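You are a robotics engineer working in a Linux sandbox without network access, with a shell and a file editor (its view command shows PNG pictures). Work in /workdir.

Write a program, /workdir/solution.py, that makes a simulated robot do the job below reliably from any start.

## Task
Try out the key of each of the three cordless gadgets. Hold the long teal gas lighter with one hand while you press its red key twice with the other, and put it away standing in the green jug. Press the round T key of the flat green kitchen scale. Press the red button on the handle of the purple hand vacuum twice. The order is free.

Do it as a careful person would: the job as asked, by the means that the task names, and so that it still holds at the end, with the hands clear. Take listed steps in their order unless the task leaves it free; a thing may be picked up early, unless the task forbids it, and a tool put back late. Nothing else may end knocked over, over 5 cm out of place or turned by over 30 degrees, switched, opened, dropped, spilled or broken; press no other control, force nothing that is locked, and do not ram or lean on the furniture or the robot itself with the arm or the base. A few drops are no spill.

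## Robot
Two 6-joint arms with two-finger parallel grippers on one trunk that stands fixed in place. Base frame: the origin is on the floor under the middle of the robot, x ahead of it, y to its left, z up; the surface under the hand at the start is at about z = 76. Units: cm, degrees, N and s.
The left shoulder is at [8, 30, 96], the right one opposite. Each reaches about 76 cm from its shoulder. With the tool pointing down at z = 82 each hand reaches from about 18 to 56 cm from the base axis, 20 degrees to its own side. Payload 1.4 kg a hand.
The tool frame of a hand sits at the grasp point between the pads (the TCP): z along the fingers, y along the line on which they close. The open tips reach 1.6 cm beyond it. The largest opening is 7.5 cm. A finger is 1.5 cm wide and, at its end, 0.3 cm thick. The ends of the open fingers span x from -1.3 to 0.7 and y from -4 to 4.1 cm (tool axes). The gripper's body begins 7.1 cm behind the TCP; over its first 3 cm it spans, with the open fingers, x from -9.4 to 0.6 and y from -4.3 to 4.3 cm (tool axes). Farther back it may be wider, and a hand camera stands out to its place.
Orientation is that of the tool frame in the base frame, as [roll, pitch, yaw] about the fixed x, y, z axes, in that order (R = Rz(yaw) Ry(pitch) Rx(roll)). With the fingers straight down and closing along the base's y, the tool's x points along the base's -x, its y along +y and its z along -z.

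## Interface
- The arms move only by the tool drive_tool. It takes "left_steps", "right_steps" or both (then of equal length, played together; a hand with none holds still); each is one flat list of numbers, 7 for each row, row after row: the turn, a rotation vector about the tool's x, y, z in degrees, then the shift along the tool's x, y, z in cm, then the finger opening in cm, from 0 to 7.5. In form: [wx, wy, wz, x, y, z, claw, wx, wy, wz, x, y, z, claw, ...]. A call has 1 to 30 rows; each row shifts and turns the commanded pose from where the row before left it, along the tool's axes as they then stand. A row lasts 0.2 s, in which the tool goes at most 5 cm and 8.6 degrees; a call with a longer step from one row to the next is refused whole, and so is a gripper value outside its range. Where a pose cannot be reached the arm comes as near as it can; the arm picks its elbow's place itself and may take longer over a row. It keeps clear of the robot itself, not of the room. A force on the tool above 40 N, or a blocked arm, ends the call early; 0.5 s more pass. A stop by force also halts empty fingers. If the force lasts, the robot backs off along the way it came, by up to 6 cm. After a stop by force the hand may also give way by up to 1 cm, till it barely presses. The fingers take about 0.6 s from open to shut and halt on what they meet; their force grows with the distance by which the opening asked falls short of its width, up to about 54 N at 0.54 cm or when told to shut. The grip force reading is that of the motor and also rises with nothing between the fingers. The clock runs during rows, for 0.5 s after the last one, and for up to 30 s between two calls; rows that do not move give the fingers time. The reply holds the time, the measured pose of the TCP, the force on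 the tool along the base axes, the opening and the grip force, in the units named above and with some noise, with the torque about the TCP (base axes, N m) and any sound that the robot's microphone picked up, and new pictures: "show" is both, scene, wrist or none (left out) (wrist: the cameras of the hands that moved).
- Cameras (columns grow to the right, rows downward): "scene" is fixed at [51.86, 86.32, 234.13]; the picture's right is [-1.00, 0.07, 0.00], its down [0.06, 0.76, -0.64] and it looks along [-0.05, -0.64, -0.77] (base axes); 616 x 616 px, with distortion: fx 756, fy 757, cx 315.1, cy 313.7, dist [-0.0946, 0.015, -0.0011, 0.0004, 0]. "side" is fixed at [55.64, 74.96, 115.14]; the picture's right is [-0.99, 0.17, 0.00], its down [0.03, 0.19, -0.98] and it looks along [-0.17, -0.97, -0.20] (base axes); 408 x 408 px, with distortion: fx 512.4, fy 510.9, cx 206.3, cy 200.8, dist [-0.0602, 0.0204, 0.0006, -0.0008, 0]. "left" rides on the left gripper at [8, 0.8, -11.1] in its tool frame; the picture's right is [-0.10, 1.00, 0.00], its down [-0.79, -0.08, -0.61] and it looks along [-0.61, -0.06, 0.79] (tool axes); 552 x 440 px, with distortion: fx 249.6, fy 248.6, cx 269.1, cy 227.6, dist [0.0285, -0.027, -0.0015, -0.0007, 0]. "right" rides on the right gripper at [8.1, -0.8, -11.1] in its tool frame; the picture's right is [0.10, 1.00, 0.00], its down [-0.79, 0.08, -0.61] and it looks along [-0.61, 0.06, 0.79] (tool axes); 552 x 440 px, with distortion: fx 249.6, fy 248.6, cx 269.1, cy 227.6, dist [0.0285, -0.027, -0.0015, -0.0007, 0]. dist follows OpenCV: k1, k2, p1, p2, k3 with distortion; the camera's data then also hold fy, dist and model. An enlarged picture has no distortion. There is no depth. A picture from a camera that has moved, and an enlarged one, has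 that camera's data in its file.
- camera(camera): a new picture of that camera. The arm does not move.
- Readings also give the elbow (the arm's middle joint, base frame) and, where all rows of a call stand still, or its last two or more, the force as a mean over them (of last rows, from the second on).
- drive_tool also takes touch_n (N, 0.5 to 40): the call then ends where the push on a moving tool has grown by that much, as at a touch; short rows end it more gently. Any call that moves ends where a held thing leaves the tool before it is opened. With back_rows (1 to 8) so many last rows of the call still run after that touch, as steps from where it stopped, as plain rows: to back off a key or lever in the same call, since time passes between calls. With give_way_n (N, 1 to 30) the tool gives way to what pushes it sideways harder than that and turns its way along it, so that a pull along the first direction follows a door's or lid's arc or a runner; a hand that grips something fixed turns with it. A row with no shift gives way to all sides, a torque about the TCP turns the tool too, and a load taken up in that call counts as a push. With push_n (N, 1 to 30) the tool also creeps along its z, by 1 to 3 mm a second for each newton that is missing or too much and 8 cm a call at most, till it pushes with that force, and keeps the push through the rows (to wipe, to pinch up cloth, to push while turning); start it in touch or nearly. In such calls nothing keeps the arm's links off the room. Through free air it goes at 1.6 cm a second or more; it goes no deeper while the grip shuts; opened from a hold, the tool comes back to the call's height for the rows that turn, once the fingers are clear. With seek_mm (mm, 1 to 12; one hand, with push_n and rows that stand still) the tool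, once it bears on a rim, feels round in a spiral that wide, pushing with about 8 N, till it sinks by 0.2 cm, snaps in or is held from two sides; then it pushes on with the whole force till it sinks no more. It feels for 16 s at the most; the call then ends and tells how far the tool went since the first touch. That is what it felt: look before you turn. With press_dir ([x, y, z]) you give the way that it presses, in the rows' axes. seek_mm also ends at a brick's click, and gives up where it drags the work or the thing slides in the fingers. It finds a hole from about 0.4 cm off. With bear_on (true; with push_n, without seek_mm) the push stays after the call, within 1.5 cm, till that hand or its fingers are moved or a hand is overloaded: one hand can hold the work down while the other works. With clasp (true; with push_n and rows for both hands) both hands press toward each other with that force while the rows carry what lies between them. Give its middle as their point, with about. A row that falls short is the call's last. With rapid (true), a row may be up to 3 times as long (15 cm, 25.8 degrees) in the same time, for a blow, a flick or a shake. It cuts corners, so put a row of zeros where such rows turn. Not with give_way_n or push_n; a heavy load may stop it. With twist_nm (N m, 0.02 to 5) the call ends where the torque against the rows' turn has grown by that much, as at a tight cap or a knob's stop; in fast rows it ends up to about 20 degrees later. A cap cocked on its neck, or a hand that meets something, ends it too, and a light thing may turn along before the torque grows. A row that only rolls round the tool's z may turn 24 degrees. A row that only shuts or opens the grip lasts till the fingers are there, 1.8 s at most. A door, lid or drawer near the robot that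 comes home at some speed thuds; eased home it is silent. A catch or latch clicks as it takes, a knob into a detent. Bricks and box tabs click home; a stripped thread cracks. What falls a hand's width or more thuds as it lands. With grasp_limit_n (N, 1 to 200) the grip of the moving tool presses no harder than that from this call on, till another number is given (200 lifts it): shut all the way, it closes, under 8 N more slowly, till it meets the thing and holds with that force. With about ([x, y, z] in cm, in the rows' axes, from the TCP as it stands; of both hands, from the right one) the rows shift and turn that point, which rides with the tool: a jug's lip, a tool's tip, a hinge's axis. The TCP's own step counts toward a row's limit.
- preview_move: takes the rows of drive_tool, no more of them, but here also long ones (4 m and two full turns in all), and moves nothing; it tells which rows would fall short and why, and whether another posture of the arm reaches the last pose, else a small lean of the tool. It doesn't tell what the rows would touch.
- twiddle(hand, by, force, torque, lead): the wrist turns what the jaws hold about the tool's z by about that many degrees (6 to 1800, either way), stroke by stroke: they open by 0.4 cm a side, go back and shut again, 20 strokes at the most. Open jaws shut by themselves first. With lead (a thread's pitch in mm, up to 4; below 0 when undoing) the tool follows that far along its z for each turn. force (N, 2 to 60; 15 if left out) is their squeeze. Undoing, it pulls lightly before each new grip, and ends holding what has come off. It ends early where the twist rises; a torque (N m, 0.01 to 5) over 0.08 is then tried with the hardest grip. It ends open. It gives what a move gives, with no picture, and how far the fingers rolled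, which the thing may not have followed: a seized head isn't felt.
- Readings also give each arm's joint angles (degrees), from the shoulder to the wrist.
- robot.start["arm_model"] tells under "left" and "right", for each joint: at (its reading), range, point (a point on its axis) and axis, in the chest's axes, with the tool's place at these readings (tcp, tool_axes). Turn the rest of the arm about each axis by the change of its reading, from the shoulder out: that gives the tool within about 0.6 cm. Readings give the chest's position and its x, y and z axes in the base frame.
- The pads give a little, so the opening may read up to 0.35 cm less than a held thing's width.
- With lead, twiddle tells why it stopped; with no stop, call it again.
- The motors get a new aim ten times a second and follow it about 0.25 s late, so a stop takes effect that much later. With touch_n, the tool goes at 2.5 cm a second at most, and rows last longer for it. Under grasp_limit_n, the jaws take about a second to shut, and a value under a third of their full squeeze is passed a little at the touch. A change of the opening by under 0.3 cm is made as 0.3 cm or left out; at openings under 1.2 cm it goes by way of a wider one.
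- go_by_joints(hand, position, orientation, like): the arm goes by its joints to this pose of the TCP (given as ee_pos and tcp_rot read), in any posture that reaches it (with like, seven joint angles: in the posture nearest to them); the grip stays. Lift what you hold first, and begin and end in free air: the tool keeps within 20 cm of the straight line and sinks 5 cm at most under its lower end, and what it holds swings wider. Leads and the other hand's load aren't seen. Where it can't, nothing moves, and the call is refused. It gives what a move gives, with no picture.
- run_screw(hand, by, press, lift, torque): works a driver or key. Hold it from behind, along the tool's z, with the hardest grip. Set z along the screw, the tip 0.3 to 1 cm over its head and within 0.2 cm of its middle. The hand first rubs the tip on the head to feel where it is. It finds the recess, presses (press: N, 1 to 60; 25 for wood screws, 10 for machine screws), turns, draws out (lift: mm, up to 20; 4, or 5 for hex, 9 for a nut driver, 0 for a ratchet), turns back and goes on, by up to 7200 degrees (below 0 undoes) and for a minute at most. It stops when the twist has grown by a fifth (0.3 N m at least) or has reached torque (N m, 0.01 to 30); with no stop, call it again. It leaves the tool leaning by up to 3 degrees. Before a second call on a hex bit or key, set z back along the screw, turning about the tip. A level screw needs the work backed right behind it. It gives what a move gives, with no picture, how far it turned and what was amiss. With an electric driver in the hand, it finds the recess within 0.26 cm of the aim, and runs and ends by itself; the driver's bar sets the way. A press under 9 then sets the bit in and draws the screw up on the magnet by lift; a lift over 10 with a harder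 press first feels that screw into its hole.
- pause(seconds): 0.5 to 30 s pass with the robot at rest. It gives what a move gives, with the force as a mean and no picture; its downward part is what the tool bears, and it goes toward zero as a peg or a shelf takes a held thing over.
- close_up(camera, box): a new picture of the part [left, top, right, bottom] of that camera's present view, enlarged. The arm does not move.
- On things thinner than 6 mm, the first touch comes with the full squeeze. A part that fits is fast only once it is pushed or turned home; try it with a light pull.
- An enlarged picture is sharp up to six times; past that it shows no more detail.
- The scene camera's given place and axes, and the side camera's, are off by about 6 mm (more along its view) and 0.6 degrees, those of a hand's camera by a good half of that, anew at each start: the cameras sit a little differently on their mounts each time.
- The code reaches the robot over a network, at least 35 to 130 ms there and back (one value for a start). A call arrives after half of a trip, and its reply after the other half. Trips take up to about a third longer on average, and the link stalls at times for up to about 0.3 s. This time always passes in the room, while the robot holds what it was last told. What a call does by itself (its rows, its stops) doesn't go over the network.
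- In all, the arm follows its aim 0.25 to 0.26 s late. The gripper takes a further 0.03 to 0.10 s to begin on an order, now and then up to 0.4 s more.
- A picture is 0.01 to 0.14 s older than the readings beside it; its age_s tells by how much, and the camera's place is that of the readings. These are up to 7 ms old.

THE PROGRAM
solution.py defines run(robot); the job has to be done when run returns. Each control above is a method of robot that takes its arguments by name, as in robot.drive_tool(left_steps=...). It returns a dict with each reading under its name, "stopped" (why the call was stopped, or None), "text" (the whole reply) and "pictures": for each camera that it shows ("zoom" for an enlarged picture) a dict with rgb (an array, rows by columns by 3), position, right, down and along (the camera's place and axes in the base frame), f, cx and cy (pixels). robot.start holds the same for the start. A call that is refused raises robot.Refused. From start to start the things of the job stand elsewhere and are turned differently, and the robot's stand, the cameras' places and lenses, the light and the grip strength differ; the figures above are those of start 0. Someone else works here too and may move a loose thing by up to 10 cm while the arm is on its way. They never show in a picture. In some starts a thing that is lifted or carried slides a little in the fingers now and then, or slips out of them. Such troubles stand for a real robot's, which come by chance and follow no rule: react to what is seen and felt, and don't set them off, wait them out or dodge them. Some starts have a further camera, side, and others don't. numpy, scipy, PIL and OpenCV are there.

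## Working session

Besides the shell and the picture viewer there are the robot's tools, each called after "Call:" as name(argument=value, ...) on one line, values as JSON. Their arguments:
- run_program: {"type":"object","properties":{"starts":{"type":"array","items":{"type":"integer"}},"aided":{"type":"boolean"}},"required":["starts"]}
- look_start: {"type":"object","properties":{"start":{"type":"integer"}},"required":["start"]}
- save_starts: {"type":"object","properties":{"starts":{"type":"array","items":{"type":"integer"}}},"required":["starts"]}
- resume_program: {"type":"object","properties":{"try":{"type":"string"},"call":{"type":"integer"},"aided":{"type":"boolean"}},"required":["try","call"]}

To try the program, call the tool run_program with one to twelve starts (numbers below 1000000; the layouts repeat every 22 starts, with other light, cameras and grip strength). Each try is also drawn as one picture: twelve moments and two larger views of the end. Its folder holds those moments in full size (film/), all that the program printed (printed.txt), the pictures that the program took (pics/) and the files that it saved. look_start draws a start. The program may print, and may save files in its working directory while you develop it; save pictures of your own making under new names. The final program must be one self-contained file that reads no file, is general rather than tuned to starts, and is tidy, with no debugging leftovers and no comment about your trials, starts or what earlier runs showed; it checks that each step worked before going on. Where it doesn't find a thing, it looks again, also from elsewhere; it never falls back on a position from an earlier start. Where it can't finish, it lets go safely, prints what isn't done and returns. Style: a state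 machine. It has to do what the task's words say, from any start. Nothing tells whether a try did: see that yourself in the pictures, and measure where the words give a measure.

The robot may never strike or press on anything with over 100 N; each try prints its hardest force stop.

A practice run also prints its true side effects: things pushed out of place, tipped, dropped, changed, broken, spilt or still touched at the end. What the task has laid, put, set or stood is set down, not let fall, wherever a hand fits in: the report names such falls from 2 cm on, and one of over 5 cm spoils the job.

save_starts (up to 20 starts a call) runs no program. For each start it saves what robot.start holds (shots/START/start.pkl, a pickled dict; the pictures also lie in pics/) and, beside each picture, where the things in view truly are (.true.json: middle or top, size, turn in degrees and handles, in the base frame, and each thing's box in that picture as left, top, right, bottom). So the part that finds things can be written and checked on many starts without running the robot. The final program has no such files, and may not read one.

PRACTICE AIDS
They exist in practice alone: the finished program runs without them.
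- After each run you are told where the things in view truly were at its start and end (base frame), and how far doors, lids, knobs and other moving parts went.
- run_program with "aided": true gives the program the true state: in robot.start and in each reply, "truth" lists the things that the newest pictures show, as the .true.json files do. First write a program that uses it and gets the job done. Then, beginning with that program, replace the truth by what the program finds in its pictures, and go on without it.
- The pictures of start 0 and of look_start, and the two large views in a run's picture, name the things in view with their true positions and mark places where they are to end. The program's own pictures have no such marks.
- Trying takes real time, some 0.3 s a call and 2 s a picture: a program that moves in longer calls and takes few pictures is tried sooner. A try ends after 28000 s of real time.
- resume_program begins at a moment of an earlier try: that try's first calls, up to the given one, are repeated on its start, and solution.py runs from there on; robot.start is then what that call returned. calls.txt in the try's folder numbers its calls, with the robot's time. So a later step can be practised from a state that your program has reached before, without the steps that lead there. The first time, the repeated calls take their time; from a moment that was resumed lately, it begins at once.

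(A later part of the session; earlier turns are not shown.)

View /workdir/dev/final_ends_0.png

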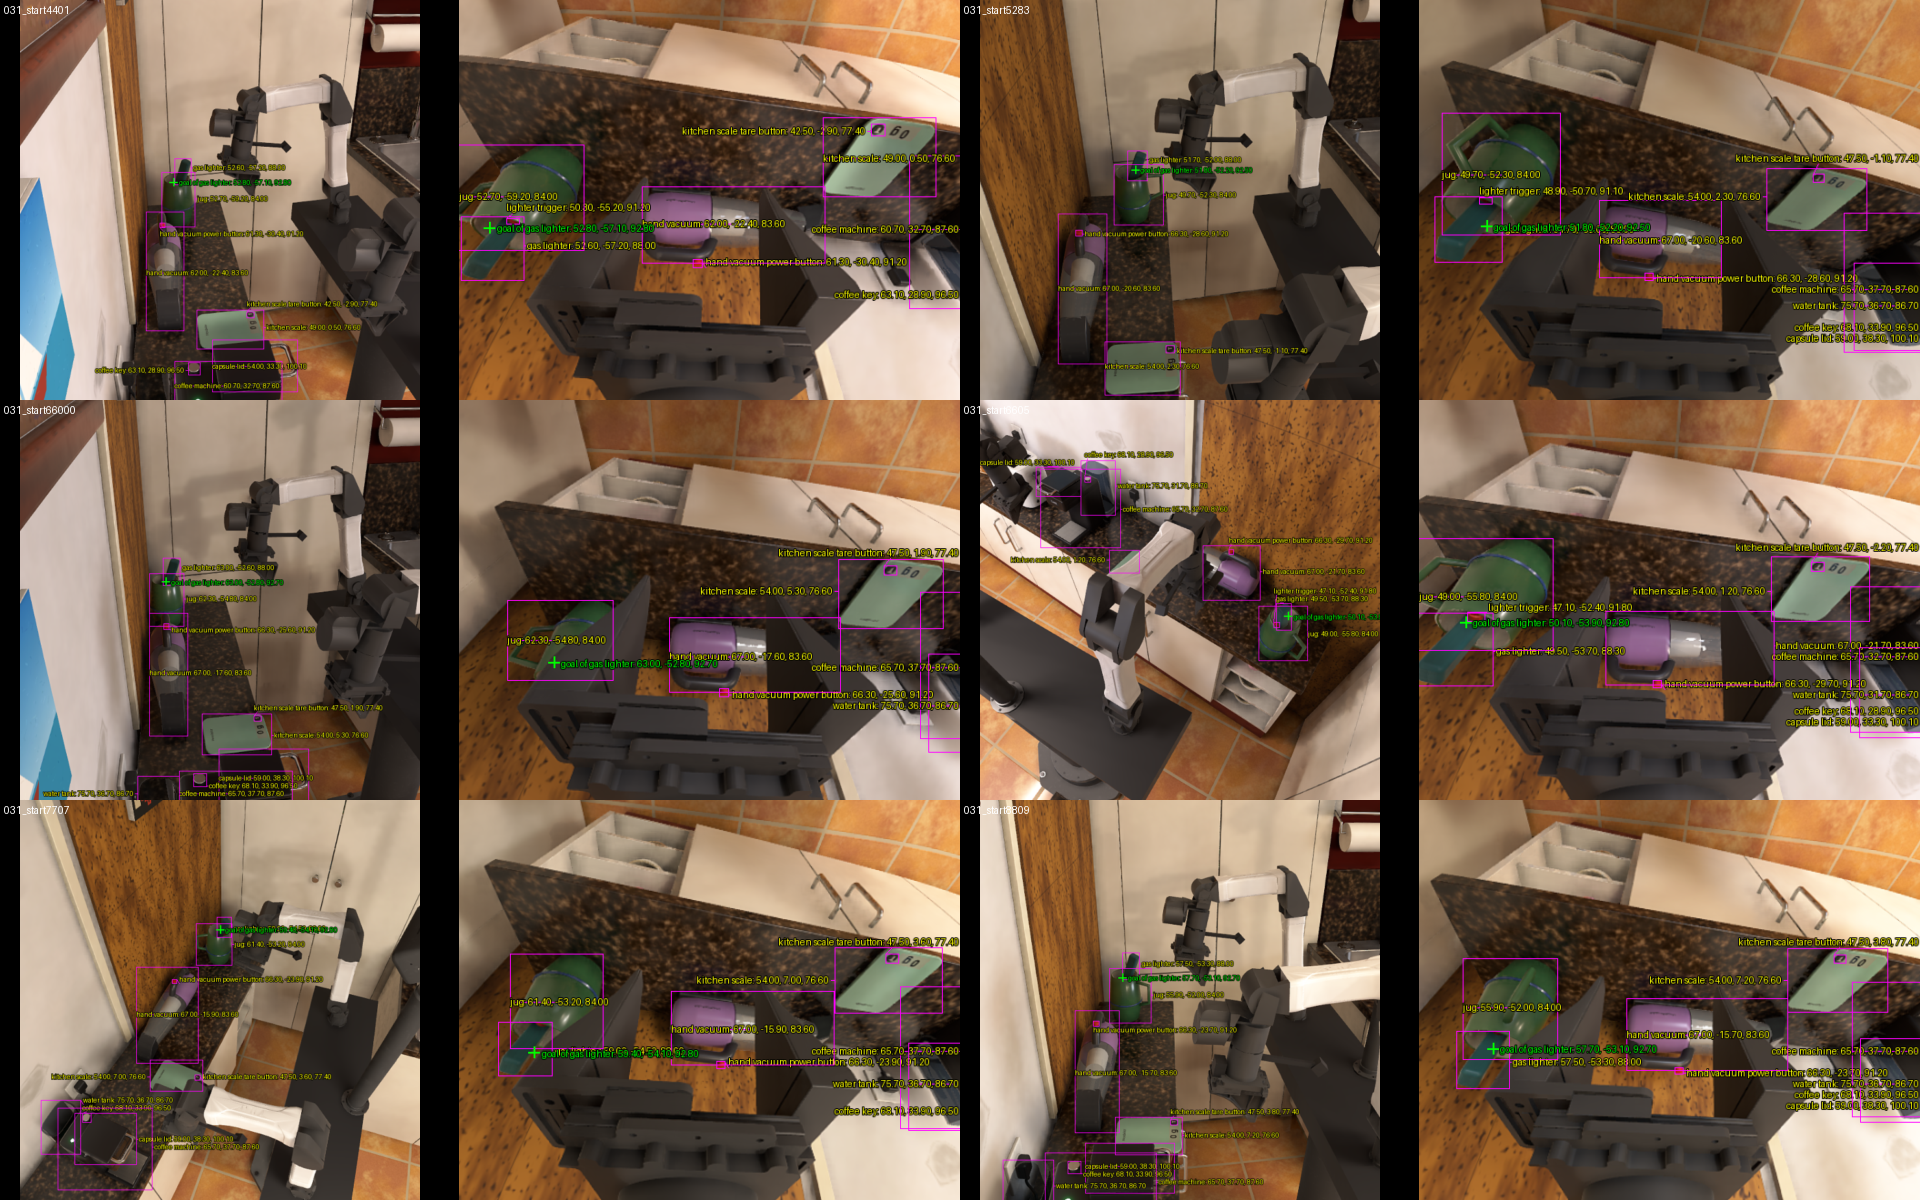

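View /workdir/dev/final_ends_1.png

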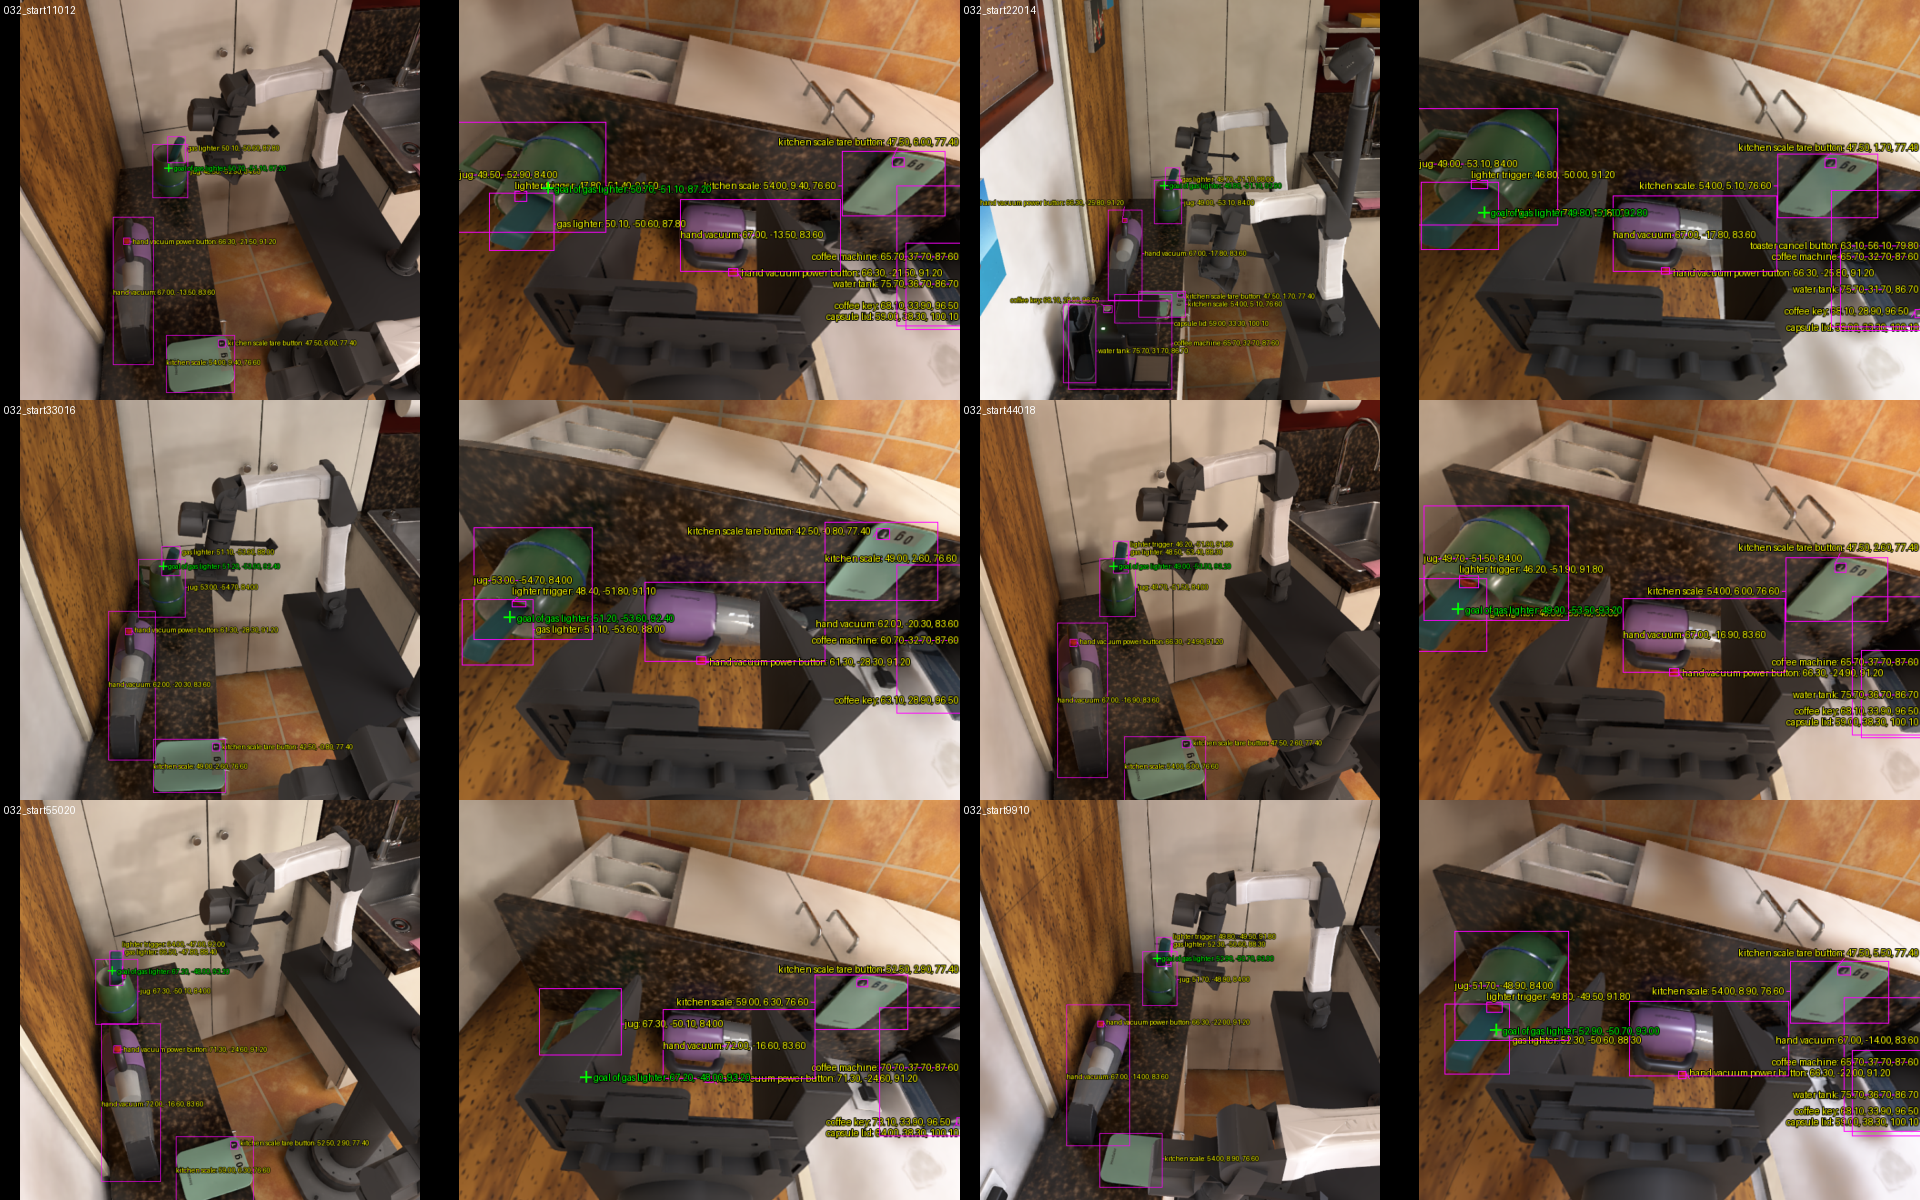

